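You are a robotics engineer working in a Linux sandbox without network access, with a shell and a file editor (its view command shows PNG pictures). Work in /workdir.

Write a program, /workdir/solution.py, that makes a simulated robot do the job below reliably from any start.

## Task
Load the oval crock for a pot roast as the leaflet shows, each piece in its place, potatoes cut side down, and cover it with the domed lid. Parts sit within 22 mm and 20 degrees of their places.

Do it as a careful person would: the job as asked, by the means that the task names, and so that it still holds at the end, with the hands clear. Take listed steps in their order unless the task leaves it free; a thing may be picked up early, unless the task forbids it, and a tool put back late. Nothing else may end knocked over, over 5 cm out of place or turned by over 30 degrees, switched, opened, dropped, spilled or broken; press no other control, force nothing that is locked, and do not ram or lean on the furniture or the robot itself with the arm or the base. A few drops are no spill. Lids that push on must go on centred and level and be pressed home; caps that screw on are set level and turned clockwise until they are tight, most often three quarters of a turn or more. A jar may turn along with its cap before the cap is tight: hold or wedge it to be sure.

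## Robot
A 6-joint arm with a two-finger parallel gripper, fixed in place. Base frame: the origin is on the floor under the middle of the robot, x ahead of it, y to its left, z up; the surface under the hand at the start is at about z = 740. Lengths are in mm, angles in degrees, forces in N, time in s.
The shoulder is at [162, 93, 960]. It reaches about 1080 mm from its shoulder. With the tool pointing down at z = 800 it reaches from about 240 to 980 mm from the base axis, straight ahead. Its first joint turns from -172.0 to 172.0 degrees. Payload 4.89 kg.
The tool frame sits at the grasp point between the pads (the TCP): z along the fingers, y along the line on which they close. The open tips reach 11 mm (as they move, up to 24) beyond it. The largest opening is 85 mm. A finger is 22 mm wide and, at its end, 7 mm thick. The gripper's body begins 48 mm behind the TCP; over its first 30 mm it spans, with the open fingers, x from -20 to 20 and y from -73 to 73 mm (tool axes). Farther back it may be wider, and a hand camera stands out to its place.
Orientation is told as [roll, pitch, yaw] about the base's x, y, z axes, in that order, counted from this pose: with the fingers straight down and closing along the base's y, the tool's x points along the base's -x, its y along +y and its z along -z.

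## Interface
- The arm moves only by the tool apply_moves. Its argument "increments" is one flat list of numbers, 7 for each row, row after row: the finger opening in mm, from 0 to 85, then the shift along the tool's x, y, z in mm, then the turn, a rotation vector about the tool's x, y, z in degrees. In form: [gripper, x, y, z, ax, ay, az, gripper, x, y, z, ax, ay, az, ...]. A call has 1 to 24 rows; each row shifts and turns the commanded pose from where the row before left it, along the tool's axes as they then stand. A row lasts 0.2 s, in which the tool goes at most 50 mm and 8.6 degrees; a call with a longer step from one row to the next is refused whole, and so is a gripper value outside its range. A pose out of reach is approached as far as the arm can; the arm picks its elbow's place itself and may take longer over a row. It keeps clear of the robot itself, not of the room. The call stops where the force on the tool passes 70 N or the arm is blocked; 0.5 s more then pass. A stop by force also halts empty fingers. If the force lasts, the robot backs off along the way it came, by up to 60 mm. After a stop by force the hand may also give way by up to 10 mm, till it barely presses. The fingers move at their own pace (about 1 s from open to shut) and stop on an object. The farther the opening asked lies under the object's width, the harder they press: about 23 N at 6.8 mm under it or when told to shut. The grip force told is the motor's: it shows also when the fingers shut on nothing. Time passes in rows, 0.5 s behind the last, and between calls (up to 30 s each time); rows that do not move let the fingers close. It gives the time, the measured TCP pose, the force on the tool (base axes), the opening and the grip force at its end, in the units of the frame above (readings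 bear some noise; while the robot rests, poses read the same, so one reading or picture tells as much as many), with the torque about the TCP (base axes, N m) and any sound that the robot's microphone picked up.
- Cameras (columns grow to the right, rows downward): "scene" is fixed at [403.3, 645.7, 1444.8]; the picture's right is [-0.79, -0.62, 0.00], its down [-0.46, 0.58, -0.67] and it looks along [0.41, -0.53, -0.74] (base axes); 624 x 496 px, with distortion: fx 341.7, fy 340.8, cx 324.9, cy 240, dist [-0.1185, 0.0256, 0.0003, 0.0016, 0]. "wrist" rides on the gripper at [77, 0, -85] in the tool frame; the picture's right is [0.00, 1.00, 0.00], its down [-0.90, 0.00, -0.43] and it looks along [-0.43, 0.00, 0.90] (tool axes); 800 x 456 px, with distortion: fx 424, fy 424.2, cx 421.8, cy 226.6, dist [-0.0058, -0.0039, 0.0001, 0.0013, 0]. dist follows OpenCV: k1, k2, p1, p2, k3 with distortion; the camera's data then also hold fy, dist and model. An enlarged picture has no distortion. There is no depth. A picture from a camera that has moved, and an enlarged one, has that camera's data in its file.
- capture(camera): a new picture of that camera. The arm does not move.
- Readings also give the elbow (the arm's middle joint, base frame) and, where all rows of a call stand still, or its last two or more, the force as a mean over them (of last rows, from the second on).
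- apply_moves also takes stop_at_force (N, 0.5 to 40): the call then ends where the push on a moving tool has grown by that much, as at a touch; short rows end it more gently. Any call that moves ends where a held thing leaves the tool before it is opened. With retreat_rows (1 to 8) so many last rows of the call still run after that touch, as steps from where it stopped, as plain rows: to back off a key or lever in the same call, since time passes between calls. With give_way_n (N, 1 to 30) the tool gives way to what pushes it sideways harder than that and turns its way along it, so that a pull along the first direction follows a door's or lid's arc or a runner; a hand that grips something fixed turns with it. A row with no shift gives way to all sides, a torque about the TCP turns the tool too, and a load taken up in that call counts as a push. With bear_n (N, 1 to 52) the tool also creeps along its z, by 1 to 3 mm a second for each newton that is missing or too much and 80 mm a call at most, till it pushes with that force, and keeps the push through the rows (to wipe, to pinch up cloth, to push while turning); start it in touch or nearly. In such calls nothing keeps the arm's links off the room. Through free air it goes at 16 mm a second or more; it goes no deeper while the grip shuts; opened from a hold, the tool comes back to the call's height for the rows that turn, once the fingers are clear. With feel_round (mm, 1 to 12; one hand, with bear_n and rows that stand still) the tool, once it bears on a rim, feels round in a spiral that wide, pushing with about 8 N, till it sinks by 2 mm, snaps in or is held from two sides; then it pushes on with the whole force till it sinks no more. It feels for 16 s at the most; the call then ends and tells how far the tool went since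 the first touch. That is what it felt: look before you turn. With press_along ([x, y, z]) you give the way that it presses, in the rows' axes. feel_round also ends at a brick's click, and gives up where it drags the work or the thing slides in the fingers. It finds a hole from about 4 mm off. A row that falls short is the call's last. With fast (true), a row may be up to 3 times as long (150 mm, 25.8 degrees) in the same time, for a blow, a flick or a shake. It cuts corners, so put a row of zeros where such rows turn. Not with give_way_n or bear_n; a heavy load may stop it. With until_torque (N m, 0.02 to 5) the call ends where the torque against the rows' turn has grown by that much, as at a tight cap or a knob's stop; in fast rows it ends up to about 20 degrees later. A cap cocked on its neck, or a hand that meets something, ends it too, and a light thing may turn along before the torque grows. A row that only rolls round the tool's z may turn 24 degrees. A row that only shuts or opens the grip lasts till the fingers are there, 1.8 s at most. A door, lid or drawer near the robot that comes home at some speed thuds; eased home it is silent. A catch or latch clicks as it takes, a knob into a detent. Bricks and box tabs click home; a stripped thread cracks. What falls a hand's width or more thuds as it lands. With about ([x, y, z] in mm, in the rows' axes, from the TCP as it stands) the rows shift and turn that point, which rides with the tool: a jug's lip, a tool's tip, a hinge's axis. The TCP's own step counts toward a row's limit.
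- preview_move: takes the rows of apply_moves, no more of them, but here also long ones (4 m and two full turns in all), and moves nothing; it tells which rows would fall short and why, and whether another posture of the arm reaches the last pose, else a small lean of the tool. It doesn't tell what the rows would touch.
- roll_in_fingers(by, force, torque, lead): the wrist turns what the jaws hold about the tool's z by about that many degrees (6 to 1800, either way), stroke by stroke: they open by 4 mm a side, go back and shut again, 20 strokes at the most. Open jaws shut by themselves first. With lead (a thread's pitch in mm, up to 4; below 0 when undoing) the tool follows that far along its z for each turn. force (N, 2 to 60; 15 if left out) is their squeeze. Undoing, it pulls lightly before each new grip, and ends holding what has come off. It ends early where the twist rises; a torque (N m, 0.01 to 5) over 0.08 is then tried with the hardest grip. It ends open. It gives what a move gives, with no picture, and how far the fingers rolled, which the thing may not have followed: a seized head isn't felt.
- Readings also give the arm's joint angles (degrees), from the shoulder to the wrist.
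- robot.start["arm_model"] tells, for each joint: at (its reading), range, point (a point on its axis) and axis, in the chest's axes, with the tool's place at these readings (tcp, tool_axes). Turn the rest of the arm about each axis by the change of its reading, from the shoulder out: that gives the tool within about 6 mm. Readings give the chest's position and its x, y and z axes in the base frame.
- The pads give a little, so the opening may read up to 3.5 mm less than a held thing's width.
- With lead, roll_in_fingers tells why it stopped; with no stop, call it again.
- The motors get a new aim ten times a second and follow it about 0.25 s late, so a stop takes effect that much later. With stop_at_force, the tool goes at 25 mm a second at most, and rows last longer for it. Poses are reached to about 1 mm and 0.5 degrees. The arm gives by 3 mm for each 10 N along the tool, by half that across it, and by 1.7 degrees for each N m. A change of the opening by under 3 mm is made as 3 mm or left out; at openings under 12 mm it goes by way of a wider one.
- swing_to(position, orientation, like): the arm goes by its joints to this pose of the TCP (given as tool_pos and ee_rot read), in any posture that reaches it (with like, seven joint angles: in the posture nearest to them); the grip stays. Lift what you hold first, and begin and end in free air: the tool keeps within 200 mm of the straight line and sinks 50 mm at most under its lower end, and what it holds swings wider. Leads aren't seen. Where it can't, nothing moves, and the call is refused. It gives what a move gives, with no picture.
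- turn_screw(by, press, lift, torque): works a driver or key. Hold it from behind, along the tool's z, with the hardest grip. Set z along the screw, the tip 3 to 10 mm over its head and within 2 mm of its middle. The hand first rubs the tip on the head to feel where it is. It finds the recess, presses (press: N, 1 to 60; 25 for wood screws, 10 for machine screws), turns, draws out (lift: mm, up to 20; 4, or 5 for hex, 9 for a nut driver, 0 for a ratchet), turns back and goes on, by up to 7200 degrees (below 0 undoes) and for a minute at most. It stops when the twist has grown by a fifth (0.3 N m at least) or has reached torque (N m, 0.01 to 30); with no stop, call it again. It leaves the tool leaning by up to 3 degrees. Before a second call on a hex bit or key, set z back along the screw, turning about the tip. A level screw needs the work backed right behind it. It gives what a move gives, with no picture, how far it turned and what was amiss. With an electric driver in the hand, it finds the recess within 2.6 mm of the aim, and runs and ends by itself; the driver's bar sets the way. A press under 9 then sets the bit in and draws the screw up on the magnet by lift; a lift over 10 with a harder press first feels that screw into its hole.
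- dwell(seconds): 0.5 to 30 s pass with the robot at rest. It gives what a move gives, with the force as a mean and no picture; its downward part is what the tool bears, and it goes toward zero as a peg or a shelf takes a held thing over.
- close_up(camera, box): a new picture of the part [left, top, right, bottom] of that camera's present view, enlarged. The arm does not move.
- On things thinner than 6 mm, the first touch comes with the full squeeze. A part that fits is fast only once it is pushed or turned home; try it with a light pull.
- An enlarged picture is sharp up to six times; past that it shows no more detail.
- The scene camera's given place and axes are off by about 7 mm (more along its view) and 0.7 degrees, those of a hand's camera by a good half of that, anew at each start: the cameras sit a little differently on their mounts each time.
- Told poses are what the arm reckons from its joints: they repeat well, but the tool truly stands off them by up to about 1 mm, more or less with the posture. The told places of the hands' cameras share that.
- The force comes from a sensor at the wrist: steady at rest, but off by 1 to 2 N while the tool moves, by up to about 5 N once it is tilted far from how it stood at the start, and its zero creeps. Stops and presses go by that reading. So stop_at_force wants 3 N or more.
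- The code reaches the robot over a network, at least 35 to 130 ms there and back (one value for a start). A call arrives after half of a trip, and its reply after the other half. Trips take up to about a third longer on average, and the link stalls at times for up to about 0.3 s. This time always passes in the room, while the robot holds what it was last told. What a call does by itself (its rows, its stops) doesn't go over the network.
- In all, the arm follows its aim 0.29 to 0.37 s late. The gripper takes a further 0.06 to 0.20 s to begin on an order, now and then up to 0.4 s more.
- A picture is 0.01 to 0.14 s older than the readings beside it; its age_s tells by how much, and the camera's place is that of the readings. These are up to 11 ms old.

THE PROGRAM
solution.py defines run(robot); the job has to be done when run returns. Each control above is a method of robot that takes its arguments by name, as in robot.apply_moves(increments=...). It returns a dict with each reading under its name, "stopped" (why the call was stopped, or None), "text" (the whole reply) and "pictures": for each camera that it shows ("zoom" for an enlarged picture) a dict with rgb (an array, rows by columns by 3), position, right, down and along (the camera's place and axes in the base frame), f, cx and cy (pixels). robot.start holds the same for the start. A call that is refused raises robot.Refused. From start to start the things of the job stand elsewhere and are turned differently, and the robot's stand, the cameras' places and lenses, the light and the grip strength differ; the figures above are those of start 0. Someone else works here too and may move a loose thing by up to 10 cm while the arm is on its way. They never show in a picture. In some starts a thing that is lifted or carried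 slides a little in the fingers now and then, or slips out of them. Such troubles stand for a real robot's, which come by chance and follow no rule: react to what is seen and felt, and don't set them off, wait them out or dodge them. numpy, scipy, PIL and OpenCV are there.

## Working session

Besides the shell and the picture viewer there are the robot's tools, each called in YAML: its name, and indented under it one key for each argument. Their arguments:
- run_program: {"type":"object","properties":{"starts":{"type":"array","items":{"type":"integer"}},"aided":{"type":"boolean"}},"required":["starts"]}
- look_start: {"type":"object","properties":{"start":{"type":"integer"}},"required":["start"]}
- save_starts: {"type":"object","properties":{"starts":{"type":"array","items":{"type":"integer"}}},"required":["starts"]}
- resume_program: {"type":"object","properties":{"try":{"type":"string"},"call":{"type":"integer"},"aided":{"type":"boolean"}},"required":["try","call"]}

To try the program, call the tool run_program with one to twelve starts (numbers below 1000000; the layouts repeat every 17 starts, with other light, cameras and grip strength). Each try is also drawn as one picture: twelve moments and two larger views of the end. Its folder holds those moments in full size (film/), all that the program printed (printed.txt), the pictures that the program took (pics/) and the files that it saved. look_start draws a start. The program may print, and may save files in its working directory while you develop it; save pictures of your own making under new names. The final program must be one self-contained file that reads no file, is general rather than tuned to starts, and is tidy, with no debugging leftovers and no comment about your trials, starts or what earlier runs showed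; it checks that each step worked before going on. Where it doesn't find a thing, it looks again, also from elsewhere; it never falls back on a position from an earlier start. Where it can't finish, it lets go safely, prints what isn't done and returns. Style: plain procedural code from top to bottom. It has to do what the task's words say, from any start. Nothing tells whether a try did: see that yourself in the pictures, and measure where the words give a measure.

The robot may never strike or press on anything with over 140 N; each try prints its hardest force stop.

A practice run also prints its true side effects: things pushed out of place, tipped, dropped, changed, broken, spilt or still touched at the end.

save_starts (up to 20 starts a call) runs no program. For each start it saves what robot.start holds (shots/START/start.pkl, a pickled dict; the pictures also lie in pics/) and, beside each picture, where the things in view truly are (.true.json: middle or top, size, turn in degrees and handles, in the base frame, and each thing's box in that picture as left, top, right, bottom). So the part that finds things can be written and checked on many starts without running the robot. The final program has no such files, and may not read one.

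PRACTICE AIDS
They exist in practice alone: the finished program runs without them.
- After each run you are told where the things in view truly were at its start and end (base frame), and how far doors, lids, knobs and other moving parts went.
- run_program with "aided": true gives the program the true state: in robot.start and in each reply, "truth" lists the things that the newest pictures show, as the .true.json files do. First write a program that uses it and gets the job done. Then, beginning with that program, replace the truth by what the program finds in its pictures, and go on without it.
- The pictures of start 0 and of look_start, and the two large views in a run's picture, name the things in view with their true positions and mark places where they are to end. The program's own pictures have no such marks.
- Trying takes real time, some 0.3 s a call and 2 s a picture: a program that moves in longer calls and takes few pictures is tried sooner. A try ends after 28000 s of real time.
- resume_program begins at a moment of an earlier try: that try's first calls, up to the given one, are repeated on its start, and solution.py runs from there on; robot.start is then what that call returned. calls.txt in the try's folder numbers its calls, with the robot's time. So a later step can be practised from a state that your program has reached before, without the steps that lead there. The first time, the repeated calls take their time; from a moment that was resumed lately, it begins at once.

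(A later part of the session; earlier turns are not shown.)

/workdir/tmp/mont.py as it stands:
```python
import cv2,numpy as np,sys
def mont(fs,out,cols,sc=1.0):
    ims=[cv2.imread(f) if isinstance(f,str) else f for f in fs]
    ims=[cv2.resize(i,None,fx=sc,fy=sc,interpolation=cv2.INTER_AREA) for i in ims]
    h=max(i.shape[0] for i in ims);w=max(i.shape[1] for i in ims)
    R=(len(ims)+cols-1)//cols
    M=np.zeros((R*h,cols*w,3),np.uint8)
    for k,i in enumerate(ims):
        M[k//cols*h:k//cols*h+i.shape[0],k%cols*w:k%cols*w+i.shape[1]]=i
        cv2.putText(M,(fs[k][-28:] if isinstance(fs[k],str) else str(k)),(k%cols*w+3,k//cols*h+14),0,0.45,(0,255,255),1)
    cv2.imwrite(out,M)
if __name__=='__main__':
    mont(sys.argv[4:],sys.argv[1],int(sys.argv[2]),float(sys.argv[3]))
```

```bash
cd /workdir; cat src/c_arm.py src/d_plan.py
```

```text
# ---------------------------------------------------------------- the arm

SHOULDER = np.array([60.0, 0.0, 960.0])  # on the first joint's axis
FOLD, STRETCH = 150.0, 812.0             # the least and most from shoulder to wrist


def tool_axes(angles):
    return Rotation.from_euler("xyz", angles, degrees=True).as_matrix() * (-1, 1, -1)


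def posture(position, axes):
    """For tool poses: the wrist's (outward, upward) place from the shoulder, and joints 1, 5 and 6."""
    x, z = axes[..., 0], axes[..., 2]
    hub = position - 242 * z - SHOULDER
    swing = np.arctan2(hub[..., 1], hub[..., 0]) - np.arcsin(134 / np.maximum(np.hypot(hub[..., 0], hub[..., 1]), 135))
    side = np.stack([-np.sin(swing), np.cos(swing), 0 * swing], -1)
    link = unit(np.cross(side, z))
    wrist = hub + 100 * link
    outward = wrist[..., 0] * np.cos(swing) + wrist[..., 1] * np.sin(swing)
    roll = np.arctan2((x * np.cross(z, link)).sum(-1), (x * link).sum(-1))
    return outward, wrist[..., 2], np.degrees(swing), angle_of((side * z).sum(-1)), np.degrees(roll)


def reachable(position, axes, margin=0.0):
    outward, upward, _, bend, roll = posture(position, axes)
    stretch = np.hypot(outward, upward)
    return ((FOLD + margin < stretch) & (stretch < STRETCH - margin) & (outward > 90) & (upward > -65)
            & (np.abs(bend - 90) < 58) & (np.abs(roll) < 168))


def unwrapped(pose):
    """The same pose, with the yaw that the last joint's range gives it."""
    pose = np.array(pose, float)
    _, _, swing, _, roll = posture(pose[:3], tool_axes(pose[3:]))
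    pose[5] += 360 * np.round((swing - roll - pose[5]) / 360)
    return pose


def pose_of(position, axes):
    return unwrapped([*position, *Rotation.from_matrix(axes * (-1, 1, -1)).as_euler("xyz", degrees=True)])


def raised(pose, shift):
    return pose + np.r_[shift, 0, 0, 0]


def within_reach(path):
    """The path, drawn in or pushed out where the arm could not follow it."""
    path, axes = path.copy(), tool_axes(path[:, 3:])
    for _ in range(4):
        outward, upward, swing, _, _ = posture(path[:, :3], axes)
        least, most = (np.sqrt(np.maximum(stretch ** 2 - upward ** 2, 90 ** 2)) for stretch in (FOLD, STRETCH))
        change = np.clip(outward, least, most) - outward
        path[:, :2] += change[:, None] * np.c_[np.cos(np.radians(swing)), np.sin(np.radians(swing))]
    return path


def paced(path, step):
    """The path's poses after its first, spaced for rows of at most `step` and a matching turn."""
    axes = tool_axes(path[:, 3:])
    turns = angle_of(((axes[1:] * axes[:-1]).sum((1, 2)) - 1) / 2)
    efforts = np.maximum(np.linalg.norm(np.diff(path[:, :3], axis=0), axis=1) / step, turns / min(8, step / 4.5))
    total = np.r_[0, np.cumsum(efforts + 1e-6)]
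    at = np.linspace(0, total[-1], int(total[-1]) + 2)[1:]
    return np.transpose([np.interp(at, total, column) for column in path.T])


def note(world, reply):
    world["pose"] = unwrapped([*reply["tool_pos"], *reply["ee_rot"]])
    world["gap"], world["squeeze"] = reply["finger_gap"], reply["gripper_force"]
    return reply


def follow(world, poses, **guard):
    """Pass through the poses, one to a row. Gives why the move stopped early, or None."""
    poses = np.vstack([world["pose"], poses])
    axes = tool_axes(poses[:, 3:])
    shifts = np.einsum("nij,ni->nj", axes[:-1], np.diff(poses[:, :3], axis=0))
    turns = Rotation.from_matrix(axes[:-1].transpose(0, 2, 1) @ axes[1:]).as_rotvec(degrees=True)
    rows = np.c_[np.full(len(shifts), world["opening"]), shifts, turns]
    for first in range(0, len(rows), 24):
        reply = note(world, world["robot"].apply_moves(increments=rows[first:first + 24].ravel().tolist(), **guard))
        if reply["stopped"]:
            return reply["stopped"]
    return None


def go_straight(world, goal, step, **guard):
    return follow(world, paced(within_reach(np.linspace(world["pose"], goal, 12)), step), **guard)


def set_fingers(world, opening):
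    world["opening"] = float(np.clip(opening, 0, 85))
    follow(world, [world["pose"]] * 2)


# ---------------------------------------------------------------- the height map

CELL = 2.0
CORNER = np.array([-200.0, -1200.0])
CELLS = np.array([800, 1250])


def cell_of(points):
    return np.clip((points[..., :2] - CORNER) / CELL + .5, 0, CELLS - 1).astype(np.int32)


def height_at(heights, points):
    cells = cell_of(points)
    return heights[cells[..., 0], cells[..., 1]]


@lru_cache(maxsize=100)
def relief(kind, placing):
    """The top of a thing as a patch of the map: its cells and their heights."""
    centre, axes = np.array(placing[:3]), np.reshape(placing[3:], (3, 3))
    points = centre + SOLIDS.get(kind, SHAPES[kind]) @ axes.T
    cells = tuple(slice(low, high + 1) for low, high in zip(cell_of(points.min(0)), cell_of(points.max(0))))
    x, y = CORNER[:, None, None] + CELL * np.mgrid[cells]
    top, bottom = np.full(x.shape, np.inf), np.full(x.shape, -np.inf)
    for a, b, c, d in np.unique(ConvexHull(points - centre).equations.round(5), axis=0):
        level = centre[2] - (a * (x - centre[0]) + b * (y - centre[1]) + d) / (max(c, 1e-3) if c >= 0 else c)
        top, bottom = (np.minimum(top, level), bottom) if c >= 0 else (top, np.maximum(bottom, level))
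    top[top < bottom] = 0
    if kind == "crock":
        u, v = np.moveaxis(np.dstack([x - centre[0], y - centre[1]]) @ axes[:2, :2], 2, 0)
        top = np.minimum(top, FLOOR + 5 * np.maximum(np.hypot(u * 118 / 146, v) - 116, 0))
    return cells, top


def height_map(things):
    heights = np.full(CELLS, TABLE, np.float32)
    for thing in things:
        cells, top = relief(thing["kind"], (*thing["centre"], *thing["axes"].ravel()))
        heights[cells] = np.maximum(heights[cells], top)
    return heights


def widened(heights, radius):
    return cv2.dilate(heights, cv2.getStructuringElement(cv2.MORPH_ELLIPSE, (2 * int(radius / CELL) + 1,) * 2))


def others(world, thing):
    return [other for other in world["things"] if other is not thing]


def obstacles(world, but=None):
    """The height map of all but one thing. Beyond the work area, unknown things may stand."""
    heights = height_map(others(world, but))
    return np.maximum(heights, np.float32(TABLE + 60 * (world["outside"] > 60)))


def mark_work_area(world):
    """Note how far each cell lies outside (or, below 0, inside) the area that the things span."""
    corners = cell_of(np.vstack([points_of(thing) for thing in world["things"]]))
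    area = world.setdefault("area", np.zeros(CELLS, np.uint8))
    cv2.fillConvexPoly(area, cv2.convexHull(corners[:, ::-1].copy()), 1)
    world["outside"] = CELL * (cv2.distanceTransform(1 - area, cv2.DIST_L2, 5) - cv2.distanceTransform(area, cv2.DIST_L2, 5))


def levels_under(thing, heights, share):
    """The heights under the thing, out to that share of its size."""
    spread = np.linspace(0, share, 4)[:, None, None] * (points_of(thing) - thing["centre"])
    return height_at(heights, thing["centre"] + spread)


def set_on(thing, level):
    """A copy of the thing whose lowest point lies at that level."""
    return dict(thing, centre=thing["centre"] + (level - points_of(thing)[:, 2].min()) * UP)


# ---------------------------------------------------------------- choosing how to hold

# The hand's orientations as [roll, pitch, yaw] in a piece's own frame.
HOLDS = np.array([[roll, pitch, yaw] for roll in (-15, -8, 0, 8, 15) for pitch in range(-50, 51, 5)
                  for yaw in np.arange(0, 360, 7.5)])
HOLD_AXES = tool_axes(HOLDS)
# For each kind: its widths across and along (0: not to be gripped so), the level of the fingertips
# from its middle, how much higher they may be, and how far it may lean when it is set down.
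GRIPS = {
    "onion": (55, 55, -6.5, 7, 17),
    "roast": (67, 0, -13, 3, 6),
    "potato": (41, 41, -10.3, 7, 17),
    "carrot": (31, 31, -8, 9, 17),
    "celery": (26, 51, -5.7, 6, 17),
    "herbs": (21, 57, -6, 6, 11),
    "butter": (28, 28, -4.8, 6, 11),
    "lid": (40, 40, 20, 0, 1),
}
HOVER = 45.0    # how far over its grip the hand takes a last look
SQUEEZE = 14.0  # how far under a thing's width the fingers are told to go
RELEASE = 6.0   # how far over it they open to let go


def rate_holds(world, piece, heights, spare, gripping):
    """Rate each hold of the piece where it stands, with the fingers open by `spare` more than it.

    Gives the costs (infinite where a hold cannot be), the TCP's places and the widths gripped.
    """
    across, along, level, slack, _ = GRIPS[piece["kind"]]
    widths = np.where(np.abs(wrap(HOLDS[:, 2], 180)) < 45, across, along)
    allowed = widths > 0
    if piece["kind"] in PERIODS and piece["kind"] != "lid":
        allowed &= np.abs(wrap(HOLDS[:, 2], 90)) < (1 if gripping else 8)
    x, y, z = HOLD_AXES.transpose(2, 0, 1)
    tips = tip_reach(widths - 2)
    local = -(tips - 8)[:, None] * z
    local[:, 2] = level - tips * z[:, 2] + 11 * np.abs(x[:, 2]) + (widths / 2 + 7) * np.abs(y[:, 2])
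    positions, axes = piece["centre"] + local @ piece["axes"].T, piece["axes"] @ HOLD_AXES
    allowed &= reachable(positions, axes, 2) & reachable(positions + HOVER * UP, axes)

    needs = np.full((4, len(HOLDS)), 99.0)
    maps = [widened(heights, radius) for radius in (0, 2, 4, 8)]
    for width in set(widths[allowed]):
        group = allowed & (widths == width)
        hand = np.vstack([BODY, *finger_parts(min(width + spare, 85)), *finger_parts(width - 2)[:2]])
        points = (positions[group, None] + hand @ axes[group].transpose(0, 2, 1)).astype(np.float32)
        cells = cell_of(points)
        needs[:, group] = [(wide[cells[..., 0], cells[..., 1]] - points[..., 2]).max(1) for wide in maps]
    lifts = np.clip(needs[1] + 1, 0, slack if gripping else 0)
    costs = (.04 * np.abs(HOLDS[:, 1]) + (.6 if gripping else .1) * np.abs(HOLDS[:, 0]) + .7 * lifts
             + np.array([8, 8, 4, 2]) @ np.clip((needs - lifts) / 4, 0, 1) + .003 * np.abs(posture(positions, axes)[4]))
    for pose in world["failed"]:
        near = np.linalg.norm(positions - pose[:3], axis=1) < 20
        costs += 8 * near * (angle_of(np.abs(axes[..., 1] @ tool_axes(pose[3:])[:, 1])) < 20)
    costs[needs[0] - lifts > 2] = np.inf
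    return costs, positions + lifts[:, None] * UP, widths


def best_pair(kind, grips, releases):
    """The cheapest pair of holds that sets the piece down level and turned right: (cost, grip, release)."""
    first, second = (np.argsort(costs)[:min(np.isfinite(costs).sum(), 2500)] for costs in (grips, releases))
    if not len(first) or not len(second):
        return np.inf, None, None
    lean = angle_of(HOLD_AXES[first, 2] @ HOLD_AXES[second, 2].T)
    costs = grips[first, None] + releases[second] + np.where(lean > GRIPS[kind][4], np.inf, .1 * lean + .01 * lean ** 2)
    if kind in PERIODS:
        twist = np.abs(wrap(HOLDS[first, 2, None] - HOLDS[second, 2], PERIODS[kind]))
        costs += np.where(twist > (1 if kind in ("lid", "roast") else 8), np.inf, .6 * twist)
    i, j = np.unravel_index(costs.argmin(), costs.shape)
    return costs[i, j], first[i], second[j]


def roomiest(target, heights):
    """The target, shifted a little if its neighbours crowd it."""
    shifts = np.array([[x, y, 0] for x in range(-10, 11, 2) for y in range(-10, 11, 2) if x * x + y * y <= 100])
    points = points_of(target) + shifts[:, None]
    costs = .25 * np.linalg.norm(shifts, axis=1)
    for radius, weight in ((0, 6), (2, 3), (4, 1.5), (6, .8)):
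        costs += weight * np.clip((height_at(widened(heights, radius), points) - points[..., 2]).max(1) / 3, 0, 1)
    return dict(target, centre=target["centre"] + shifts[costs.argmin()])


def free_spot(world, piece):
    """A flat, open spot within easy reach, where a piece can be set down and gripped anew."""
    heights = height_map(others(world, piece))
    flat = (widened(heights, 2) + widened(-heights, 2) < 1) & (heights < TABLE + 12) & (np.abs(heights - FLOOR) > 1)
    room = CELL * cv2.distanceTransform(np.uint8(flat & (world["outside"] < 0)), cv2.DIST_L2, 5)
    x, y = CORNER[:, None, None] + CELL * np.indices(CELLS)
    score = (np.minimum(room, 60) - .2 * np.maximum(np.abs(np.hypot(x - SHOULDER[0], y) - 600) - 150, 0)
             - .02 * np.hypot(x - piece["centre"][0], y - piece["centre"][1]))
    best = np.unravel_index(score.argmax(), CELLS)
    return [x[best], y[best], heights[best] + half_height(piece["kind"])]


# ---------------------------------------------------------------- getting about

def carried(world):
    """The held thing as it now stands."""
    held, axes = world["held"], tool_axes(world["pose"][3:])
    return dict(held, centre=world["pose"][:3] + axes @ held["centre"], axes=axes @ held["axes"])


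def take_in_hand(world, thing):
    axes = tool_axes(world["pose"][3:])
    world["held"] = dict(thing, centre=(thing["centre"] - world["pose"][:3]) @ axes, axes=axes.T @ thing["axes"])


def clear_levels(world, path, heights):
    """The least height of the TCP at each pose for the hand and its load to pass over the map."""
    bulk = [BODY, *finger_parts(world["gap"]), *finger_parts(world["opening"])]
    bulk = np.vstack(bulk + ([points_of(world["held"])] if world["held"] else []))
    points = path[:, None, :3] + bulk @ tool_axes(path[:, 3:]).transpose(0, 2, 1)
    return path[:, 2] + (height_at(heights, points) - points[..., 2]).max(1) + 18


def route(world, goal):
    """A path from over the hand to over the goal that arches over all that stands between."""
    heights = widened(obstacles(world), 16)
    share = np.linspace(0, 1, 60)
    routes = []
    for bow in (0, 70, 150, 250):
        line = np.linspace(world["pose"], goal, len(share))
        line[:, :2] -= bow * np.sin(np.pi * share)[:, None] * unit(line[:, :2] - SHOULDER[:2])
        path = within_reach(line)
        for _ in range(3):
            levels = np.maximum(path[:, 2], clear_levels(world, path, heights))
            line[:, 2] = np.minimum(np.maximum.accumulate(levels), np.maximum.accumulate(levels[::-1])[::-1])
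            line[:, 2] = ndimage.uniform_filter1d(ndimage.maximum_filter1d(line[:, 2], 7), 7, mode="nearest")
            path = within_reach(line)
        routes.append((path[:, 2].max() + .3 * bow, bow, path))
    return min(routes)[2]


def travel(world, goal, stay_high=False):
    """Go up, over and down to the goal, or only to over it. Gives whether the hand got there."""
    path = route(world, goal)
    step = 30 if world["held"] else 45
    legs = [np.linspace(world["pose"], path[0], 8), path] + ([] if stay_high else [np.linspace(path[-1], goal, 8)])
    poses = [paced(np.vstack([leg[:1], within_reach(leg[1:])]), step) for leg in legs]
    stopped = follow(world, np.vstack([np.vstack([leg, leg[-1:]]) for leg in poses]))
    return not stopped and np.linalg.norm(world["pose"][:3] - poses[-1][-1, :3]) < 12


GAZES = np.array([[roll, pitch, yaw] for roll in range(-20, 21, 10) for pitch in range(-55, 56, 5)
                  for yaw in range(0, 360, 10)], float)


def gaze_pose(world, point, distance, sight=-UP, across=None):
    """A pose from which the camera sees the point between and before the fingers.

    It looks as nearly along `sight` as the arm allows, with the picture's width along `across`.
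    """
    axes = tool_axes(GAZES)
    rays = axes @ unit(np.array([-.32, 0, .95]))
    positions = point - distance * rays - axes @ CAMERA
    roll = posture(positions, axes)[4]
    roll_now = posture(world["pose"][:3], tool_axes(world["pose"][3:]))[4]
    costs = angle_of(rays @ unit(sight)) + .2 * np.abs(GAZES[:, 0]) + .03 * np.abs(roll - roll_now) + .03 * np.abs(roll)
    if across is not None:
        costs += .15 * angle_of(np.abs(axes[..., 1] @ across))
    costs += 1e3 * ~reachable(positions, axes, 15)
    best = np.argsort(costs)[:300]
    poses = np.c_[positions, GAZES][best]
    blocked = clear_levels(world, poses, widened(obstacles(world), 30)) > poses[:, 2]
    return unwrapped(poses[(costs[best] + 200 * blocked).argmin()])


def snap(world):
    picture = world["robot"].capture(camera="wrist")["pictures"]["wrist"]
    return make_view(picture, world["pose"], world["gap"], world["mount"])


def look_at(world, point, distance, sight=-UP, across=None):
    if not world["held"]:
        world["opening"] = 85.0
    travel(world, gaze_pose(world, point, distance, sight, across))
    return snap(world)
```

```bash
cd /workdir; cat src/e_know.py src/f_job.py; cat tmp/debug.py tmp/build.py
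```

```text
# ---------------------------------------------------------------- keeping track of things

GOOD = .6  # the least quality of a fit that counts as seen


def all_of(world, kind):
    return [thing for thing in world["things"] if thing["kind"] == kind]


def forget(world, thing):
    world["things"] = others(world, thing)


def in_crock(world, point):
    crock = world["crock"]
    u, v, _ = (point - crock["centre"]) @ crock["axes"]
    return np.hypot(u / 165, v / 138) < 1


def on_table(world, u, v):
    """A point of the table, u to the left of the crock's first place and v behind it."""
    return world["origin"] + u * np.cross(UP, world["away"]) + v * world["away"]


def ground_for(world, kind):
    """The height map of what a thing of this kind may lie on."""
    bases = ["board", "tray", "crock"] + {"roast": ["onion"], "lid": []}.get(kind, ["roast"])
    return height_map([thing for thing in world["things"] if thing["kind"] in bases])


LEANS = turn([[lean * np.cos(a), lean * np.sin(a), 0] for lean in range(0, 37, 3)
              for a in np.radians(np.arange(0, 360, 15 if lean else 360))])


def at_rest(piece, ground):
    """The piece as it would rest on uneven ground; where that is in doubt, as its height suggests."""
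    kind = piece["kind"]
    sole = np.vstack([SHAPES[kind] * (share, share, 0) for share in np.linspace(.1, 1, 10)]) - half_height(kind) * UP
    axes = LEANS @ turn(heading(piece["axes"]) * UP)
    offsets = np.unique(sole.round(1), axis=0) @ axes.transpose(0, 2, 1)
    ways = []
    for shift in [np.zeros(3)] + [turn(yaw * UP)[0] * 3.5 for yaw in range(0, 360, 45)]:
        levels = (height_at(ground, piece["centre"] + shift + offsets) - offsets[..., 2]).max(1)
        best = (levels + .5 * (1 - LEANS[:, 2, 2]) ** .5).argmin()
        ways.append((abs(levels[best] - piece["centre"][2]) + 1.5 * shift.any(), best, levels[best]))
    _, best, level = min(ways)
    return dict(piece, centre=np.r_[piece["centre"][:2], level], axes=axes[best])


def settle(piece, views, ground):
    """Fit a piece as resting on the ground, or freely if that suits the views much better."""
    kind = piece["kind"]
    for spans in ((12, 9, 6, 4), (5, 4, 3, 3)):
        level = levels_under(piece, ground, .3).max()
        piece = fit(set_on(new_thing(kind, piece["centre"], heading(piece["axes"])), level), views, FLAT, spans)
    if kind in COLOURS:
        free = fit(piece, views, FREE, (8, 6, 4, 3, 3))
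        if np.ptp(levels_under(piece, ground, 1.15)) > 3:
            piece = fit(at_rest(free, ground), views, FLAT, (4, 3, 3))
        piece = free if free["quality"] > piece["quality"] + .15 else piece
        piece["quality"] *= coloured_right(piece)
    return piece


def discover(world, views, centre, reach, kinds):
    """Add the small pieces of these kinds that the views show round the centre."""
    ground = ground_for(world, "potato")
    found = []
    for level in sorted({TABLE + 20} | {points_of(roast)[:, 2].max() + 8 for roast in all_of(world, "roast")}):
        grid = grid_round(centre, reach, 2.0, level)
        channels, seen = top_view(views, grid)
        for kind in kinds:
            for spot in spots(kind, grid, channels, seen):
                if level == TABLE + 20 or height_at(ground, spot) > level - 40:
                    yaws = range(0, PERIODS.get(kind, 1), 45 if PERIODS.get(kind) == 180 else 30)
                    tries = [fit(new_thing(kind, spot - 6 * UP, yaw), views, FLAT) for yaw in yaws]
                    found.append(settle(max(tries, key=lambda piece: piece["quality"]), views, ground))
    for piece in sorted(found, key=lambda piece: -piece["quality"]):
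        gaps = [np.linalg.norm(piece["centre"] - known["centre"]) for known in world["things"] if known["kind"] in COLOURS]
        if piece["quality"] > .75 and min(gaps, default=99) > 22 and piece["kind"] in missing(world):
            world["things"].append(piece)


def discover_large(world, kind, views, centre, reach):
    """Add the roast or the lid, if the views show it round the centre."""
    ground = ground_for(world, kind)
    levels = (TABLE + 10, FLOOR + 16) if kind == "roast" else (TABLE, SEAT)
    found = [find_large(kind, views, np.r_[centre[:2], level + half_height(kind)], reach, range(0, 180, 10), 4.0)
             for level in levels]
    best = max((settle_large(world, thing, views, ground) for thing in found), key=lambda thing: thing["quality"])
    if best["quality"] > GOOD:
        world["things"].append(best)


def settle_large(world, thing, views, ground):
    if thing["kind"] == "roast":
        return settle(thing, views, ground)
    level = SEAT if in_crock(world, thing["centre"]) else TABLE
    return fit(set_on(new_thing("lid", thing["centre"], heading(thing["axes"])), level), views, FLAT)


def confirm(world, thing, views):
    """Fit a known thing anew, or forget it if it is not there. Gives whether it is."""
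    ground = ground_for(world, thing["kind"])
    seen = settle(thing, views, ground) if thing["kind"] in COLOURS else settle_large(world, thing, views, ground)
    if seen["quality"] > GOOD:
        thing.update(seen)
    else:
        forget(world, thing)
    return seen["quality"] > GOOD


def missing(world):
    return [kind for kind, places in STEPS.items() if len(all_of(world, kind)) < len(places)]


def seek(world, views, centre, reach):
    """Seek in the views whatever is missing."""
    for kind in {"roast", "lid"}.intersection(missing(world)):
        discover_large(world, kind, views, centre, reach)
    kinds = [kind for kind in missing(world) if kind in COLOURS]
    if kinds:
        discover(world, views, centre, reach, kinds)
    mark_work_area(world)


def find_crock(world):
    """Look over the table from high up until the crock shows. Gives it, or None."""
    views = []
    for bearings, pitch in (((-35, 0, 35), -5), ((70, 18, -18, -70), -15)):
        for bearing in bearings:
            travel(world, unwrapped([*(SHOULDER + turn(bearing * UP) @ (440, 0, 240)), 0, pitch, bearing]))
            views.append(snap(world))
        crock = find_large("crock", views, [650, 0, TABLE + 36], 650, range(0, 180, 10))
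        if crock["quality"] > .3:
            views.append(look_at(world, crock["centre"], 480))
            crock = fit(crock, views[-1:], FLAT + (0, 0, 15, 0, 0, 0), (16, 12, 9, 6, 4, 4))
            if crock["quality"] > GOOD:
                crock = dict(set_on(crock, TABLE), views=views)
                calibrate([crock], world["mount"])
                return crock, views
    return None, views


# Where to look from the crock, as (to the left, behind, the picture's turn).
FOOD_LOOKS = ((-240, -210, 0), (-240, 0, -60), (-240, 190, 0), (-480, 190, 60), (-480, 0, 0), (-480, -210, 60))
MORE_LOOKS = ((-620, -100, 90), (-620, 150, 90), (-360, 280, 0), (-360, -100, 90), (0, -260, 0), (0, 190, 90),
              (260, 150, 0), (260, -200, 0), (520, 0, 0))


def look_over(world, looks, distance):
    return [look_at(world, on_table(world, u, v), distance, across=turn(twist * UP) @ world["away"])
            for u, v, twist in looks]


def survey(world):
    """Find the crock, all that stands round it and how the camera sits. Gives whether the crock was found."""
    crock, views = find_crock(world)
    if crock is None:
        return False
    world["crock"], world["things"] = crock, [crock]
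    world["origin"] = np.r_[crock["centre"][:2], TABLE + 10]
    world["away"] = crock["axes"][:, 1] * np.sign(crock["axes"][:, 1] @ crock["centre"])
    views += look_over(world, ((400, -80, 0), (0, 60, 0), (0, -120, 70)), 500) + look_over(world, FOOD_LOOKS, 380)

    left = np.degrees(np.arctan2(world["away"][0], -world["away"][1]))
    for kind, u, v, level, yaw in (("board", -400, -70, 5, 90), ("tray", 0, -250, 5, 0), ("leaflet", 0, 230, 0, 180)):
        centre = np.r_[on_table(world, u, v)[:2], TABLE + level]
        thing = find_large(kind, views, centre, 160, left + yaw + np.arange(-24, 25, 4))
        if thing["quality"] > .4:
            world["things"].append(thing)
    crock.update(fit(crock, views, FLAT))
    discover(world, views[-7:], on_table(world, -380, -30), 480, COLOURS)
    calibrate([thing for thing in world["things"] if len(thing["views"]) > 1 and thing["kind"] != "leaflet"], world["mount"])

    world["things"] = [thing for thing in world["things"] if thing["kind"] not in COLOURS]
    for thing in world["things"]:
        thing.update(fit(thing, views, FLAT))
    discover_large(world, "roast", views[-9:], on_table(world, 0, -250), 200)
    discover_large(world, "lid", views[-10:], on_table(world, 400, -80), 200)
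    discover(world, views[-7:], on_table(world, -380, -30), 480, COLOURS)
    mark_work_area(world)
    return True


def inspect_crock(world, sight=-UP):
    """Look into the crock, and bring it and what it holds up to date. Gives whether it was seen."""
    crock = world["crock"]
    for distance in (400, 520):
        views = [look_at(world, np.r_[crock["centre"][:2], FLOOR + 20], distance, sight, crock["axes"][:, 0])]
        seen = fit(crock, views, FLAT)
        if seen["quality"] < .75:
            again = find_large("crock", views, crock["centre"], 160, heading(crock["axes"]) + np.arange(-40, 41, 8))
            seen = max(seen, again, key=lambda thing: thing["quality"])
        if seen["quality"] > GOOD:
            break
    else:
        return False
    contents = [thing for thing in world["things"] if thing["kind"] in STEPS and in_crock(world, thing["centre"])]
    change = seen["axes"] @ crock["axes"].T
    for thing in contents:
        thing.update(centre=seen["centre"] + change @ (thing["centre"] - crock["centre"]), axes=change @ thing["axes"])
    crock.update(seen)
    if not world["held"]:
        for thing in sorted(contents, key=lambda thing: list(STEPS).index(thing["kind"])):
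            if not covered(world, thing):
                confirm(world, thing, views)
        seek(world, views, crock["centre"], 220)
    return True


def covered(world, thing):
    """Whether the roast or the lid lies over a thing in the crock."""
    covers = ["lid"] * (thing["kind"] != "lid") + ["roast"] * (thing["kind"] == "onion")
    return any(in_crock(world, cover["centre"]) for kind in covers for cover in all_of(world, kind))


def inspect_spot(world, point):
    """Look at a spot from two sides, and bring what lies round it up to date."""
    if in_crock(world, point):
        inspect_crock(world)
        return
    point = np.r_[point[:2], TABLE + 15]
    views = [look_at(world, point, 430, tip * world["away"] - UP, turn(twist * UP) @ world["away"])
             for tip, twist in ((0, 90), (.3, 0))]
    for thing in all_of(world, "tray") + all_of(world, "board"):
        if np.linalg.norm(thing["centre"] - point) < 150 and fit(thing, views, FLAT)["quality"] < GOOD:
            again = find_large(thing["kind"], views, thing["centre"], 130, heading(thing["axes"]) + np.arange(-40, 41, 5))
            thing.update(again if again["quality"] > GOOD else {})
    for thing in list(world["things"]):
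        if thing["kind"] in STEPS and np.linalg.norm(thing["centre"] - point) < 130 and not in_crock(world, thing["centre"]):
            confirm(world, thing, views)
    seek(world, views, point, 300)


def search(world, kind):
    """Look all over for a missing thing, from the crock outward. Gives whether it turned up."""
    count = len(all_of(world, kind))
    for tip in (0, .3, -.3):
        inspect_crock(world, tip * world["away"] - UP)
        if len(all_of(world, kind)) > count:
            return True
    looks = FOOD_LOOKS + MORE_LOOKS
    for look in looks[::-1] if kind in ("roast", "lid") else looks:
        seek(world, look_over(world, [look], 400 if kind in COLOURS else 520), on_table(world, *look[:2]), 330)
        if len(all_of(world, kind)) > count:
            inspect_spot(world, all_of(world, kind)[-1]["centre"])
        if len(all_of(world, kind)) > count:
            return True
    return False


# ---------------------------------------------------------------- the job

def places_of(world, kind):
    """The kind's places as they now lie, each as a thing standing there."""
    crock = world["crock"]
    roasts = [roast for roast in all_of(world, "roast") if in_crock(world, roast["centre"])]
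    base = roasts[0] if kind in ON_ROAST and roasts else crock
    yaw = heading(base["axes"])
    level = {"roast": FLOOR + 16, "lid": SEAT}.get(kind, FLOOR)
    places = [new_thing(kind, base["centre"] + turn(yaw * UP) @ (u, v, 0), yaw + twist) for u, v, twist in STEPS[kind]]
    if base is not crock:
        return [set_on(place, levels_under(place, height_map([base]), .5).max()) for place in places]
    return [set_on(place, level) for place in places]


def sits_at(piece, place):
    kind = piece["kind"]
    room, angle = (7, 7) if kind == "lid" else (15, 14)
    twist = wrap(heading(piece["axes"]) - heading(place["axes"]), PERIODS[kind]) if kind in PERIODS else 0
    return (np.linalg.norm(piece["centre"] - place["centre"]) < room and abs(twist) < angle
            and angle_of(piece["axes"][2, 2]) < 20)


def work_left(world, kind):
    """The kind's empty places, and its pieces that are in none."""
    pieces, places = all_of(world, kind), places_of(world, kind)
    return ([place for place in places if not any(sits_at(piece, place) for piece in pieces)],
            [piece for piece in pieces if not any(sits_at(piece, place) for place in places)])


def plan_move(world, piece, places):
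    """Choose a grip and a target: one of the places, or a free spot for a change of grip.

    Gives a dict of what was chosen, or None if the piece cannot be gripped.
    """
    kind, heights = piece["kind"], obstacles(world, piece)
    if kind in COLOURS and kind not in ON_ROAST:
        places = [roomiest(place, heights) for place in places]
    targets = [(place, rate_holds(world, place, heights, RELEASE, False), 0) for place in places]
    if kind in COLOURS and not piece.get("staged"):
        spot = free_spot(world, piece)
        for yaw in range(0, PERIODS.get(kind, 1), 45):
            target = new_thing(kind, spot, yaw)
            targets.append((target, rate_holds(world, target, heights, RELEASE, False), 14))
    plans = []
    for spare, extra in ((16, 0), (8, 4)):
        costs, positions, widths = rate_holds(world, piece, heights, spare, True)
        for target, (release_costs, _, _), detour in targets:
            cost, grip, release = best_pair(kind, costs, release_costs)
            if np.isfinite(cost):
                plans.append({"cost": cost + extra + detour, "grip": grip, "release": release, "target": target,
                              "pose": pose_of(positions[grip], piece["axes"] @ HOLD_AXES[grip]),
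                              "width": widths[grip], "spare": spare, "staging": detour > 0})
    return min(plans, key=lambda plan: plan["cost"], default=None)


def aim(world, piece):
    """From just over a piece, fit it again. Gives how far it has shifted and turned, or None if it is gone."""
    view = snap(world)
    if piece["kind"] == "lid":
        knob = new_thing("knob", piece["centre"] + 35.5 * UP)
        seen = fit(knob, [view], FLAT)
        seen = dict(piece, centre=piece["centre"] + seen["centre"] - knob["centre"], quality=seen["quality"])
    elif angle_of(piece["axes"][2, 2]) < 1:
        seen = fit(piece, [view], FLAT)
    else:
        seen = fit(piece, [view], FLAT)
        if np.linalg.norm(seen["centre"] - piece["centre"]) < 5:
            seen = fit(seen, [view] + piece["views"], FREE, (5, 4, 3, 3))
    if seen["quality"] < GOOD - .1 or np.linalg.norm(seen["centre"] - piece["centre"]) > 12:
        return None
    shift, twist = seen["centre"] - piece["centre"], wrap(heading(seen["axes"]) - heading(piece["axes"]))
    piece.update(seen)
    return shift, twist * (piece["kind"] in PERIODS)


def holding(world, width):
    return world["squeeze"] > .6 and abs(world["gap"] - width + 2) < 7


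def grip(world, kind, width):
    """Close on a piece. Butter gets just the light squeeze that holds it."""
    if kind != "butter":
        set_fingers(world, width - SQUEEZE)
        return
    for opening in width - np.array([2, 3.2, 4.4]):
        set_fingers(world, opening)
        if world["squeeze"] > 1.4:
            return
        set_fingers(world, width + RELEASE)


def pick(world, piece, plan):
    """Grip the piece as planned and lift it. Gives whether it is in the hand."""
    pose, approach = plan["pose"], HOVER * unit(piece["axes"][:, 2] + UP)
    world["opening"] = min(plan["width"] + plan["spare"], 85.0)
    if not travel(world, within_reach(raised(pose, approach)[None])[0]):
        world["failed"].append(pose)
        return False
    change = aim(world, piece)
    if change is None:
        return False
    pose = pose + np.r_[change[0], 0, 0, change[1]]
    go_straight(world, raised(pose, .7 * approach), 15)
    steps = np.vstack([paced(np.array([world["pose"], raised(pose, 5 * UP)]), 5), raised(pose, 2.5 * UP), pose])
    if follow(world, steps, stop_at_force=5) and world["pose"][2] < pose[2] + 4:
        go_straight(world, raised(world["pose"], 1.5 * UP), 5)
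    if world["pose"][2] < pose[2] + 5.5:
        grip(world, piece["kind"], plan["width"])
        if holding(world, plan["width"]):
            forget(world, piece)
            take_in_hand(world, piece)
            plan["origin"] = piece
            if not go_straight(world, raised(world["pose"], 25 * UP), 8) and holding(world, plan["width"]):
                return True
            world["held"] = None
        set_fingers(world, plan["width"] + plan["spare"])
    world["failed"].append(pose)
    go_straight(world, raised(world["pose"], approach), 15)
    return False


def release_pose(world, target, hold):
    """The pose at which the held thing stands on the target, with the hand in that hold of it."""
    held, axes = world["held"], target["axes"] @ HOLD_AXES[hold]
    piece = set_on(dict(held, centre=target["centre"], axes=axes @ held["axes"]), points_of(target)[:, 2].min())
    return pose_of(piece["centre"] - axes @ held["centre"], axes)


def set_down(world, pose, width):
    """Lower the held thing until it rests at the pose, let go and rise. Gives whether it went so."""
    start, beyond = world["pose"], 2.5 if world["held"]["kind"] in COLOURS else 6
    go_straight(world, np.r_[pose[:2], start[2], pose[3:]], 15)
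    steps = np.vstack([paced(within_reach(np.linspace(world["pose"], raised(pose, 7 * UP), 8)), 5),
                       paced(np.array([raised(pose, 7 * UP), raised(pose, -beyond * UP)]), 1.3)])
    follow(world, steps, stop_at_force=4)
    rests = holding(world, width) and world["pose"][2] < pose[2] + 7
    if rests:
        piece = carried(world)
        world["things"].append(new_thing(piece["kind"], piece["centre"], heading(piece["axes"])))
        world["held"] = None
        set_fingers(world, width + RELEASE)
    go_straight(world, np.r_[world["pose"][:2], start[2], world["pose"][3:]], 15)
    return rests


def put(world, plan):
    """Carry the held thing to the plan's target and set it down. Gives whether it went so."""
    pose = release_pose(world, plan["target"], plan["release"])
    if not travel(world, raised(pose, 30 * UP), stay_high=True) or not holding(world, plan["width"]):
        return False
    view = snap(world)
    if not set_down(world, pose, plan["width"]):
        world["failed"].append(pose)
        return False
    world["things"][-1]["staged"] = plan["staging"]
    return True


def move(world, piece, plan):
    """One attempt to bring a piece to the plan's target, and a look at what came of it."""
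    origin = piece["centre"].copy()
    if not pick(world, piece, plan):
        inspect_spot(world, origin)
        return
    if put(world, plan):
        inspect_spot(world, plan["target"]["centre"])
        return
    if holding(world, plan["width"]):
        travel(world, raised(plan["pose"], 30 * UP), stay_high=True)
        set_down(world, plan["pose"], plan["width"])
    last = world["pose"][:3]
    world["held"] = None
    inspect_spot(world, last)
    inspect_crock(world)


def load(world):
    """Fill the places in the leaflet's order. Gives the kinds that are not done."""
    attempts = dict.fromkeys(STEPS, 0)
    while True:
        undone = [kind for kind in STEPS if work_left(world, kind)[0]]
        if not undone or attempts[undone[0]] > 6 + 3 * len(STEPS[undone[0]]):
            return undone
        kind = undone[0]
        attempts[kind] += 1
        places, pieces = work_left(world, kind)
        pieces.sort(key=lambda piece: (not piece.get("staged"), not in_crock(world, piece["centre"]),
                                       -np.linalg.norm(piece["centre"] - SHOULDER)))
        for piece in pieces:
            plan = plan_move(world, piece, places)
            if plan:
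                move(world, piece, plan)
                break
        else:
            if pieces:
                inspect_spot(world, pieces[0]["centre"])
            elif not search(world, kind):
                return undone


def run(robot):
    world = {"robot": robot, "opening": 85.0, "held": None, "mount": np.zeros(6), "things": [], "failed": [],
             "outside": np.zeros(CELLS, np.float32)}
    note(world, robot.start)
    undone = load(world) if survey(world) else list(STEPS)
    print("Not done: " + ", ".join(undone) if undone else "The crock is loaded and covered.")


# ================================================================ DEV ONLY
import pickle, time, traceback
np.set_printoptions(precision=1, suppress=True, linewidth=170)
LOG = []; DBG = {"n": 0, "pic": 0, "truth": [], "t": 0, "shots": []}
def log(*a):
    line = "[%d %.0f] " % (DBG["n"], DBG["t"]) + " ".join(str(x) for x in a)
    with open("log.txt", "a") as f: f.write(line + "\n")
def brief(t):
    return "%s%s y%.0f t%.0f q%.2f" % (t["kind"], t["centre"], heading(t["axes"]), angle_of(t["axes"][2, 2]), t["quality"])
def true_near(t):
    L = [x for x in DBG["truth"] if t["kind"][:4] in x["name"]]
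    if not L: return ""
    x = min(L, key=lambda x: np.linalg.norm(x["centre"] - t["centre"]))
    return "err%s ty%s tt%s sz%s" % (t["centre"] - x["centre"], x["yaw"], x["tilt"], x["size"] if t["kind"] in ("celery", "herbs", "butter") else "")
class Spy:
    def __init__(s, r): s.r = r; s.start = r.start; s.Refused = r.Refused
    def __getattr__(s, name):
        def call(**k):
            reply = getattr(s.r, name)(**k); DBG["n"] += 1; DBG["t"] = reply.get("time", DBG["t"])
            if name == "capture":
                DBG["pic"] += 1; DBG["truth"] = reply.get("truth", [])
            if reply.get("stopped"): log("   stop:", "touch" if "as much as was asked" in reply["stopped"] else reply["stopped"][:150], np.array(reply["tool_pos"]), "F", np.array(reply["wrist_force"]))
            if "sound" in reply.get("text", "") or "heard" in reply.get("text", ""): log("   text:", [l for l in reply["text"].split("\n") if "sound" in l or "heard" in l])
            if "wrist_force" in reply: DBG["last"] = reply
            return reply
        return call
def hook(name, after=None, before=None):
    f = globals()[name]
    def g(*a, **k):
        if before: before(*a, **k)
        r = f(*a, **k)
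        if after: after(r, *a, **k)
        return r
    globals()[name] = g
def strip(t): return {k: v for k, v in t.items() if k != "views"}
def _snap(r, w):
    DBG["shots"].append(dict(pic=DBG["pic"], call=DBG["n"], pose=w["pose"].copy(), gap=w["gap"], mount=w["mount"].copy(), truth=DBG["truth"],
                             things=[strip(t) for t in w["things"]], held=w["held"] and strip(carried(w))))
hook("snap", _snap)
hook("survey", lambda r, w: log("survey", r, "mount", w["mount"], "missing", missing(w), "\n   " + "\n   ".join(brief(t) for t in w["things"])))
hook("move", before=lambda w, p, pl: log("MOVE", brief(p), "->", pl["target"]["centre"], "cost %.1f" % pl["cost"], HOLDS[pl["grip"]], HOLDS[pl["release"]], "staging" * pl["staging"]))
hook("aim", lambda r, w, p: log("  aim pic", DBG["pic"], r and (r[0], round(float(r[1]))), "q%.2f" % p["quality"], true_near(p)))
hook("set_fingers", lambda r, w, o: log("  fingers %.0f -> %.1f (%.1f N)" % (o, w["gap"], w["squeeze"]), w["pose"], "F", np.array(DBG["last"]["wrist_force"])))
hook("pick", lambda r, w, *a: log("  pick", r, "gap %.1f" % w["gap"], "F", np.array(DBG["last"]["wrist_force"])))
hook("set_down", before=lambda w, pose, *a: log("  set_down pic", DBG["pic"], pose, w["held"] and true_near(carried(w))))
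hook("put", lambda r, w, *a: r or log("  PUT FAILED gap %.1f" % w["gap"]))
hook("travel", lambda r, w, goal, **k: r or log("  TRAVEL FAILED", w["pose"], goal))
hook("confirm", lambda r, w, t, v: r or log("  LOST", brief(t), true_near(t)))
hook("search", before=lambda w, k: log("SEARCH", k))
def _found(w, *a): DBG["known"] = [id(t) for t in w["things"]]
hook("seek", lambda r, w, *a: [log("  FOUND", brief(t), true_near(t)) for t in w["things"] if id(t) not in DBG["known"]], _found)
def _inspected(r, w, *a):
    t = w["things"][-1]
    log("  inspected pic", DBG["pic"], brief(t), true_near(t), "crock q%.2f" % w["crock"]["quality"], true_near(w["crock"])[:22])
    DBG["world"] = w
hook("inspect_crock", _inspected)
_run = run
def run(robot):
    t0 = time.process_time()
    try: _run(Spy(robot))
    except Exception: log(traceback.format_exc()); print(traceback.format_exc()[-600:])
    pickle.dump(DBG["shots"], open("shots.pkl", "wb"))
    text = open("log.txt").read()
    print("t=%.0f cpu=%.0f calls=%d" % (DBG["t"], time.process_time() - t0, DBG["n"]), {k: text.count(k) for k in ("MOVE", "staging", "pick False", "PUT FAILED", "TRAVEL FAILED", "LOST", "SEARCH") if k in text})
import glob,sys
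s=''.join(open(f).read() for f in sorted(glob.glob('/workdir/src/*.py')))
if len(sys.argv)<2 or sys.argv[1]!='final': s+=open('/workdir/tmp/debug.py').read()
if len(sys.argv)>2: s+=open(sys.argv[2]).read()
compile(s,'s','exec');open('/workdir/solution.py','w').write(s);print(len(s.split('\n')),'lines')
```

```bash
cd /workdir; cat tmp/odd.py tmp/show.py tmp/lib.py tmp/sub.py; ls runs; ls runs/014_start3; python3 tmp/odd.py 014_start3 | cut -c1-200 | head -120
```

```text
# odd.py run [pattern]: print only the moves with something unusual
import sys,re
txt=open(f'/workdir/runs/{sys.argv[1]}/log.txt').read()
blocks=re.split(r'(?m)^(?=\[\d+ \d+\] MOVE)',txt)
pat=sys.argv[2] if len(sys.argv)>2 else 'False|FAILED|LOST|SEARCH|FOUND|Trace|staging|text:|stop: s'
for b in blocks[1:]:
    if re.search(pat,b):
        for l in b.rstrip().split('\n'):
            l=re.sub(r' +',' ',l).replace('[ ','[').replace(' ]',']').replace(' sz','');l=re.sub(r'crock (q\S+) err.*',r'crock \1',l)
            print(l[:175])
        print()
# show.py run cols scale pic...  : pictures with the outlines of what was known at the NEXT picture (or -n: at this one)
exec(open('/workdir/tmp/lib.py').read())
run=sys.argv[1];cols=int(sys.argv[2]);sc=float(sys.argv[3]);raw='-r' in sys.argv;now='-n' in sys.argv
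idx=[int(a) for a in sys.argv[4:] if a[0]!='-']
V=run_views(run,idx);sh={s['pic']:s for s in pickle.load(open(f'/workdir/runs/{run}/shots.pkl','rb'))}
ims=[]
for i in idx:
    s=sh[i] if now else sh.get(i+1,sh[i]);th=s['things']+([sh[i]['held']] if sh[i]['held'] else [])
    ims.append(np.clip(V[i]['rgb'][:,:,::-1]*1.3,0,255).astype(np.uint8) if raw else draw(V[i],[t for t in th if t['kind'] not in('leaflet',)]))
mont(ims,'/workdir/tmp/a.png',cols,sc)
import glob,pickle,sys,time,os
src=''.join(open(f).read() for f in sorted(glob.glob('/workdir/src/*.py')))
exec(compile(src,'sol','exec'))
np.set_printoptions(precision=1,suppress=True,linewidth=170)
sys.path.insert(0,'/workdir/tmp')
from mont import mont
def load(s,mount=None):
    T,o=pickle.load(open(glob.glob(f'/workdir/runs/00[789]_start{s}/survey.pkl')[0],'rb'))
    mount=np.zeros(6) if mount is None else mount
    vs=[make_view(p,p['pose'],85,mount) for p in o]
    for v,p in zip(vs,o): v['rgb']=p['rgb']
    return T,vs,mount
STARTS=[0,1,2,3,4,5,6,7,8,9,10,11,13,16]
def draw(v,things,span=5):
    im=np.clip(v['rgb'][:,:,::-1]*1.2,0,255).astype(np.uint8)
    c,_=cv2.findContours(v['free'],cv2.RETR_LIST,cv2.CHAIN_APPROX_NONE);cv2.drawContours(im,c,-1,(255,0,0),1)
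    for t in things:
        P,N,sh,st=edge_points(t,v,span)
        for q,s_,w in zip(project(v,P),sh,st):
            cv2.circle(im,(int(round(q[0])),int(round(q[1]))),1,(0,255,0) if abs(s_)<2 and w>.5 else (0,0,255),-1)
    return im
import json
def run_views(run,idx=None):
    sh=pickle.load(open(f'/workdir/runs/{run}/shots.pkl','rb'))
    fs=sorted(glob.glob(f'/workdir/runs/{run}/pics/*wrist.png'))
    fs=fs[len(fs)-len(sh):]
    out={}
    for s,f in zip(sh,fs):
        if idx is not None and s['pic'] not in idx: continue
        p=json.load(open(f[:-4]+'.json'));p['rgb']=cv2.imread(f)[:,:,::-1]
        v=make_view(p,s['pose'],s['gap'],sh[-1]['mount']);v['rgb']=p['rgb'];v['shot']=s;out[s['pic']]=v
    return out
def sub(f,*pairs):
    f='/workdir/'+f;s=open(f).read()
    for a,b in pairs:
        if isinstance(a,tuple):
            i=s.index(a[0]);j=s.index(a[1],i) if a[1] else len(s);s=s[:i]+b+s[j:]
        else:
            assert a in s,(f,a)
            s=s.replace(a,b)
    open(f,'w').write(s)
002_start1
003_start0
004_start3
005_start0
006_start15
007_start16
007_start5
008_start0
008_start1
008_start10
008_start11
008_start13
008_start2
008_start3
008_start4
008_start6
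008_start7
008_start8
008_start9
009_start0
010_start0
011_start0
012_start0
013_start0
014_start1
014_start2
014_start3
014_start4
calls.txt
film
film.png
log.txt
pics
printed.txt
shots.pkl
solution.py
[213 490] MOVE carrot[647.7 -238.7 750.] y-0 t0 q0.96 -> [928.9 406.9 756.] cost 7.8 [0. -15. 307.5] [0. -15. 255.] 
[216 500] aim pic 50 (array([0.5, -1.4, 0.]), 0) q1.00 err[0.3 -2.2 0.] ty94.0 tt0
[219 505] fingers 17 -> 30.9 (31.8 N) [646.1 -237.5 767.3 0. -15.3 -52.6] F [-0.7 0.4 -0.1]
[220 507] pick True gap 30.9 F [-0.7 0.1 -1.3]
[223 514] set_down pic 51 [925.6 407.7 773.4 0. -15. -15.7] err[2.5 -0.8 -0.7] ty131.0 tt0
[227 523] fingers 37 -> 36.8 (0.0 N) [926.1 407.9 773.4 0. -15. -15.9] F [-0.9 -0.1 -0.6]
[231 532] LOST potato[908.6 445.3 757.5] y34 t0 q0.70 err[0.6 -1.7 0.5] ty135.0 tt0
[231 532] inspected pic 52 carrot[929.7 407.2 756.] y35 t0 q0.78 err[1.7 -0.8 0.] ty131.0 tt0 crock q0.97
[231 532] SEARCH potato
[233 536] inspected pic 53 carrot[929.8 407.3 756.] y35 t0 q0.78 err[1.8 -0.7 0.] ty131.0 tt0 crock q0.97
[235 539] inspected pic 54 carrot[930.3 407.7 756.] y33 t0 q0.75 err[2.3 -0.3 0.] ty131.0 tt0 crock q0.95
[237 543] inspected pic 55 carrot[929.1 406.9 759.2] y30 t9 q0.82 err[1.1 -1.1 3.2] ty131.0 tt0 crock q0.96
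[244 561] FOUND potato[908.6 448.1 757.5] y-1 t0 q0.88 err[0.6 1.1 0.5] ty135.0 tt0
[246 565] LOST potato[908.2 448.2 757.5] y-1 t0 q0.88 err[0.2 1.2 0.5] ty135.0 tt0
[246 565] inspected pic 59 carrot[929.3 407.9 756.] y30 t0 q0.80 err[1.3 -0.1 0.] ty131.0 tt0 crock q0.97
[271 624] FOUND potato[911.2 447.4 757.5] y-0 t0 q0.80 err[3.2 0.4 0.5] ty135.0 tt0
[273 629] inspected pic 71 potato[909. 448.5 757.5] y-2 t0 q0.68 err[1. 1.5 0.5] ty135.0 tt0 crock q0.97

[305 704] MOVE celery[720.4 58.7 757.] y101 t0 q1.00 -> [847.3 246.4 753.] cost 2.3 [0. 0. 270.] [0. 0. 270.] 
[308 712] aim pic 78 (array([0.6, -0.4, 0.]), 0) q1.00 
[311 717] fingers 37 -> 48.1 (31.8 N) [721.7 58.4 772.3 -0.2 0.1 10.8] F [0. 0. 0.3]
[312 719] pick True gap 48.1 F [0.2 -0.4 -1.7]
[314 722] set_down pic 79 [847.4 247. 768.4 0. 0. 89.3] 
[316 729] stop: touch [847.6 248.4 768.5] F [0.2 -0.1 -0.6]
[317 731] fingers 57 -> 57.1 (0.1 N) [847.6 248.4 768.6 -0.2 -0.4 89.1] F [0. -0.2 -0.8]
[320 737] LOST potato[768.6 362.7 757.5] y-0 t0 q0.65 err[0.6 0.7 0.5] ty-89.0 tt0
[320 737] LOST potato[908.4 447.9 757.5] y0 t0 q0.62 err[0.4 0.9 0.5] ty135.0 tt0
[320 737] FOUND potato[768.6 361.8 757.5] y2 t0 q0.78 err[0.6 -0.2 0.5] ty-89.0 tt0
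[320 737] inspected pic 80 potato[768.6 361.8 757.5] y2 t0 q0.78 err[0.6 -0.2 0.5] ty-89.0 tt0 crock q0.97
[320 737] SEARCH potato
[322 740] inspected pic 81 potato[768.4 362.5 757.5] y2 t0 q0.72 err[0.4 0.5 0.5] ty-89.0 tt0 crock q0.97
[324 743] inspected pic 82 potato[768.5 361.2 761.7] y7 t1 q0.82 err[0.5 -0.8 4.7] ty-89.0 tt0 crock q0.96
[326 747] inspected pic 83 potato[767.8 361.9 757.5] y7 t0 q0.78 err[-0.2 -0.1 0.5] ty-89.0 tt0 crock q0.96
[333 766] FOUND potato[908.6 447.5 757.5] y-1 t0 q0.88 err[0.6 0.5 0.5] ty135.0 tt0
[335 769] LOST potato[908.6 447.5 757.5] y-1 t0 q0.88 err[0.6 0.5 0.5] ty135.0 tt0
[335 769] inspected pic 87 potato[768.5 361.3 757.5] y8 t0 q0.78 err[0.5 -0.7 0.5] ty-89.0 tt0 crock q0.97
[360 828] FOUND potato[911.6 447.6 757.5] y-2 t0 q0.83 err[3.6 0.6 0.5] ty135.0 tt0
[362 832] inspected pic 99 potato[909.9 448.5 757.5] y-5 t0 q0.62 err[1.9 1.5 0.5] ty135.0 tt0 crock q0.97

[378 867] MOVE butter[750.5 -90.5 756.4] y7 t0 q1.00 -> [849.2 317.7 824.9] cost 0.1 [0. 0. 0.] [0. 0. 270.] 
[381 875] aim pic 103 (array([0.2, -0.5, 0.]), 0) q1.00 
[384 880] fingers 26 -> 26.9 (5.6 N) [751. -90.7 776. -0.4 0.2 7.3] F [0.2 0.1 -0.6]
[385 882] pick True gap 26.9 F [0. 0. -1.8]
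[387 886] set_down pic 104 [849.5 317.8 844.6 0. 0. -1.8] 
[389 891] stop: touch [849.4 318. 845.4] F [-0.1 0.2 -0.2]
[390 892] fingers 34 -> 34.4 (0.0 N) [849.4 318. 845.5 -0.1 0. -2.1] F [-0.2 0.2 -0.8]
[394 900] LOST potato[908.7 448.3 757.5] y-1 t0 q0.62 err[0.7 1.3 0.5] ty135.0 tt0
[394 900] inspected pic 105 butter[849.8 317.7 824.7] y-3 t6 q1.00 crock q0.97
[394 900] SEARCH potato
[396 904] inspected pic 106 butter[849.6 317.6 824.7] y-2 t6 q1.00 crock q0.97
[398 907] FOUND potato[884.6 278.4 811.5] y11 t36 q0.78 err[-17.4 9.4 54.5] ty-123.0 tt0
[398 907] inspected pic 107 potato[884.6 278.4 811.5] y11 t36 q0.78 err[-17.4 9.4 54.5] ty-123.0 tt0 crock q0.95

[398 907] MOVE potato[884.6 278.4 811.5] y11 t36 q0.78 -> [706. 176. 751.5] cost 15.8 [0. -20. 345.] [0. -20. 0.] staging
[401 917] aim pic 108 (array([4.9, -5.6, 0.]), 0) q0.51 err[-12.5 3.8 54.5] ty-123.0 tt0
[404 922] fingers 27 -> 27.3 (0.2 N) [892.8 268.8 825.5 11.8 13.8 -10.3] F [0.5 -0.1 0.]
[405 924] fingers 57 -> 57.1 (0.1 N) [892.8 268.8 825.5 11.8 13.8 -10.3] F [0.6 0.1 0.1]
[406 925] pick False gap 57.1 F [1.2 -0.5 -0.9]
[409 933] inspected pic 109 potato[903.4 267.7 757.5] y31 t0 q0.95 err[1.4 -1.3 0.5] ty-123.0 tt0 crock q0.97
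[409 933] SEARCH potato
[411 935] inspected pic 110 potato[904.4 267.4 757.5] y30 t0 q1.00 err[2.4 -1.6 0.5] ty-123.0 tt0 crock q0.97
[413 938] LOST potato[929.2 356.2 757.5] y110 t0 q0.75 err[2.2 -2.8 0.5] ty178.0 tt0
[413 938] inspected pic 111 potato[906.9 265.8 757.5] y26 t0 q0.78 err[4.9 -3.2 0.5] ty-123.0 tt0 crock q0.96
[415 942] FOUND potato[928.3 357.2 757.5] y-10 t0 q0.80 err[1.3 -1.8 0.5] ty178.0 tt0
[415 942] inspected pic 112 potato[928.3 357.2 757.5] y-10 t0 q0.80 err[1.3 -1.8 0.5] ty178.0 tt0 crock q0.96
```

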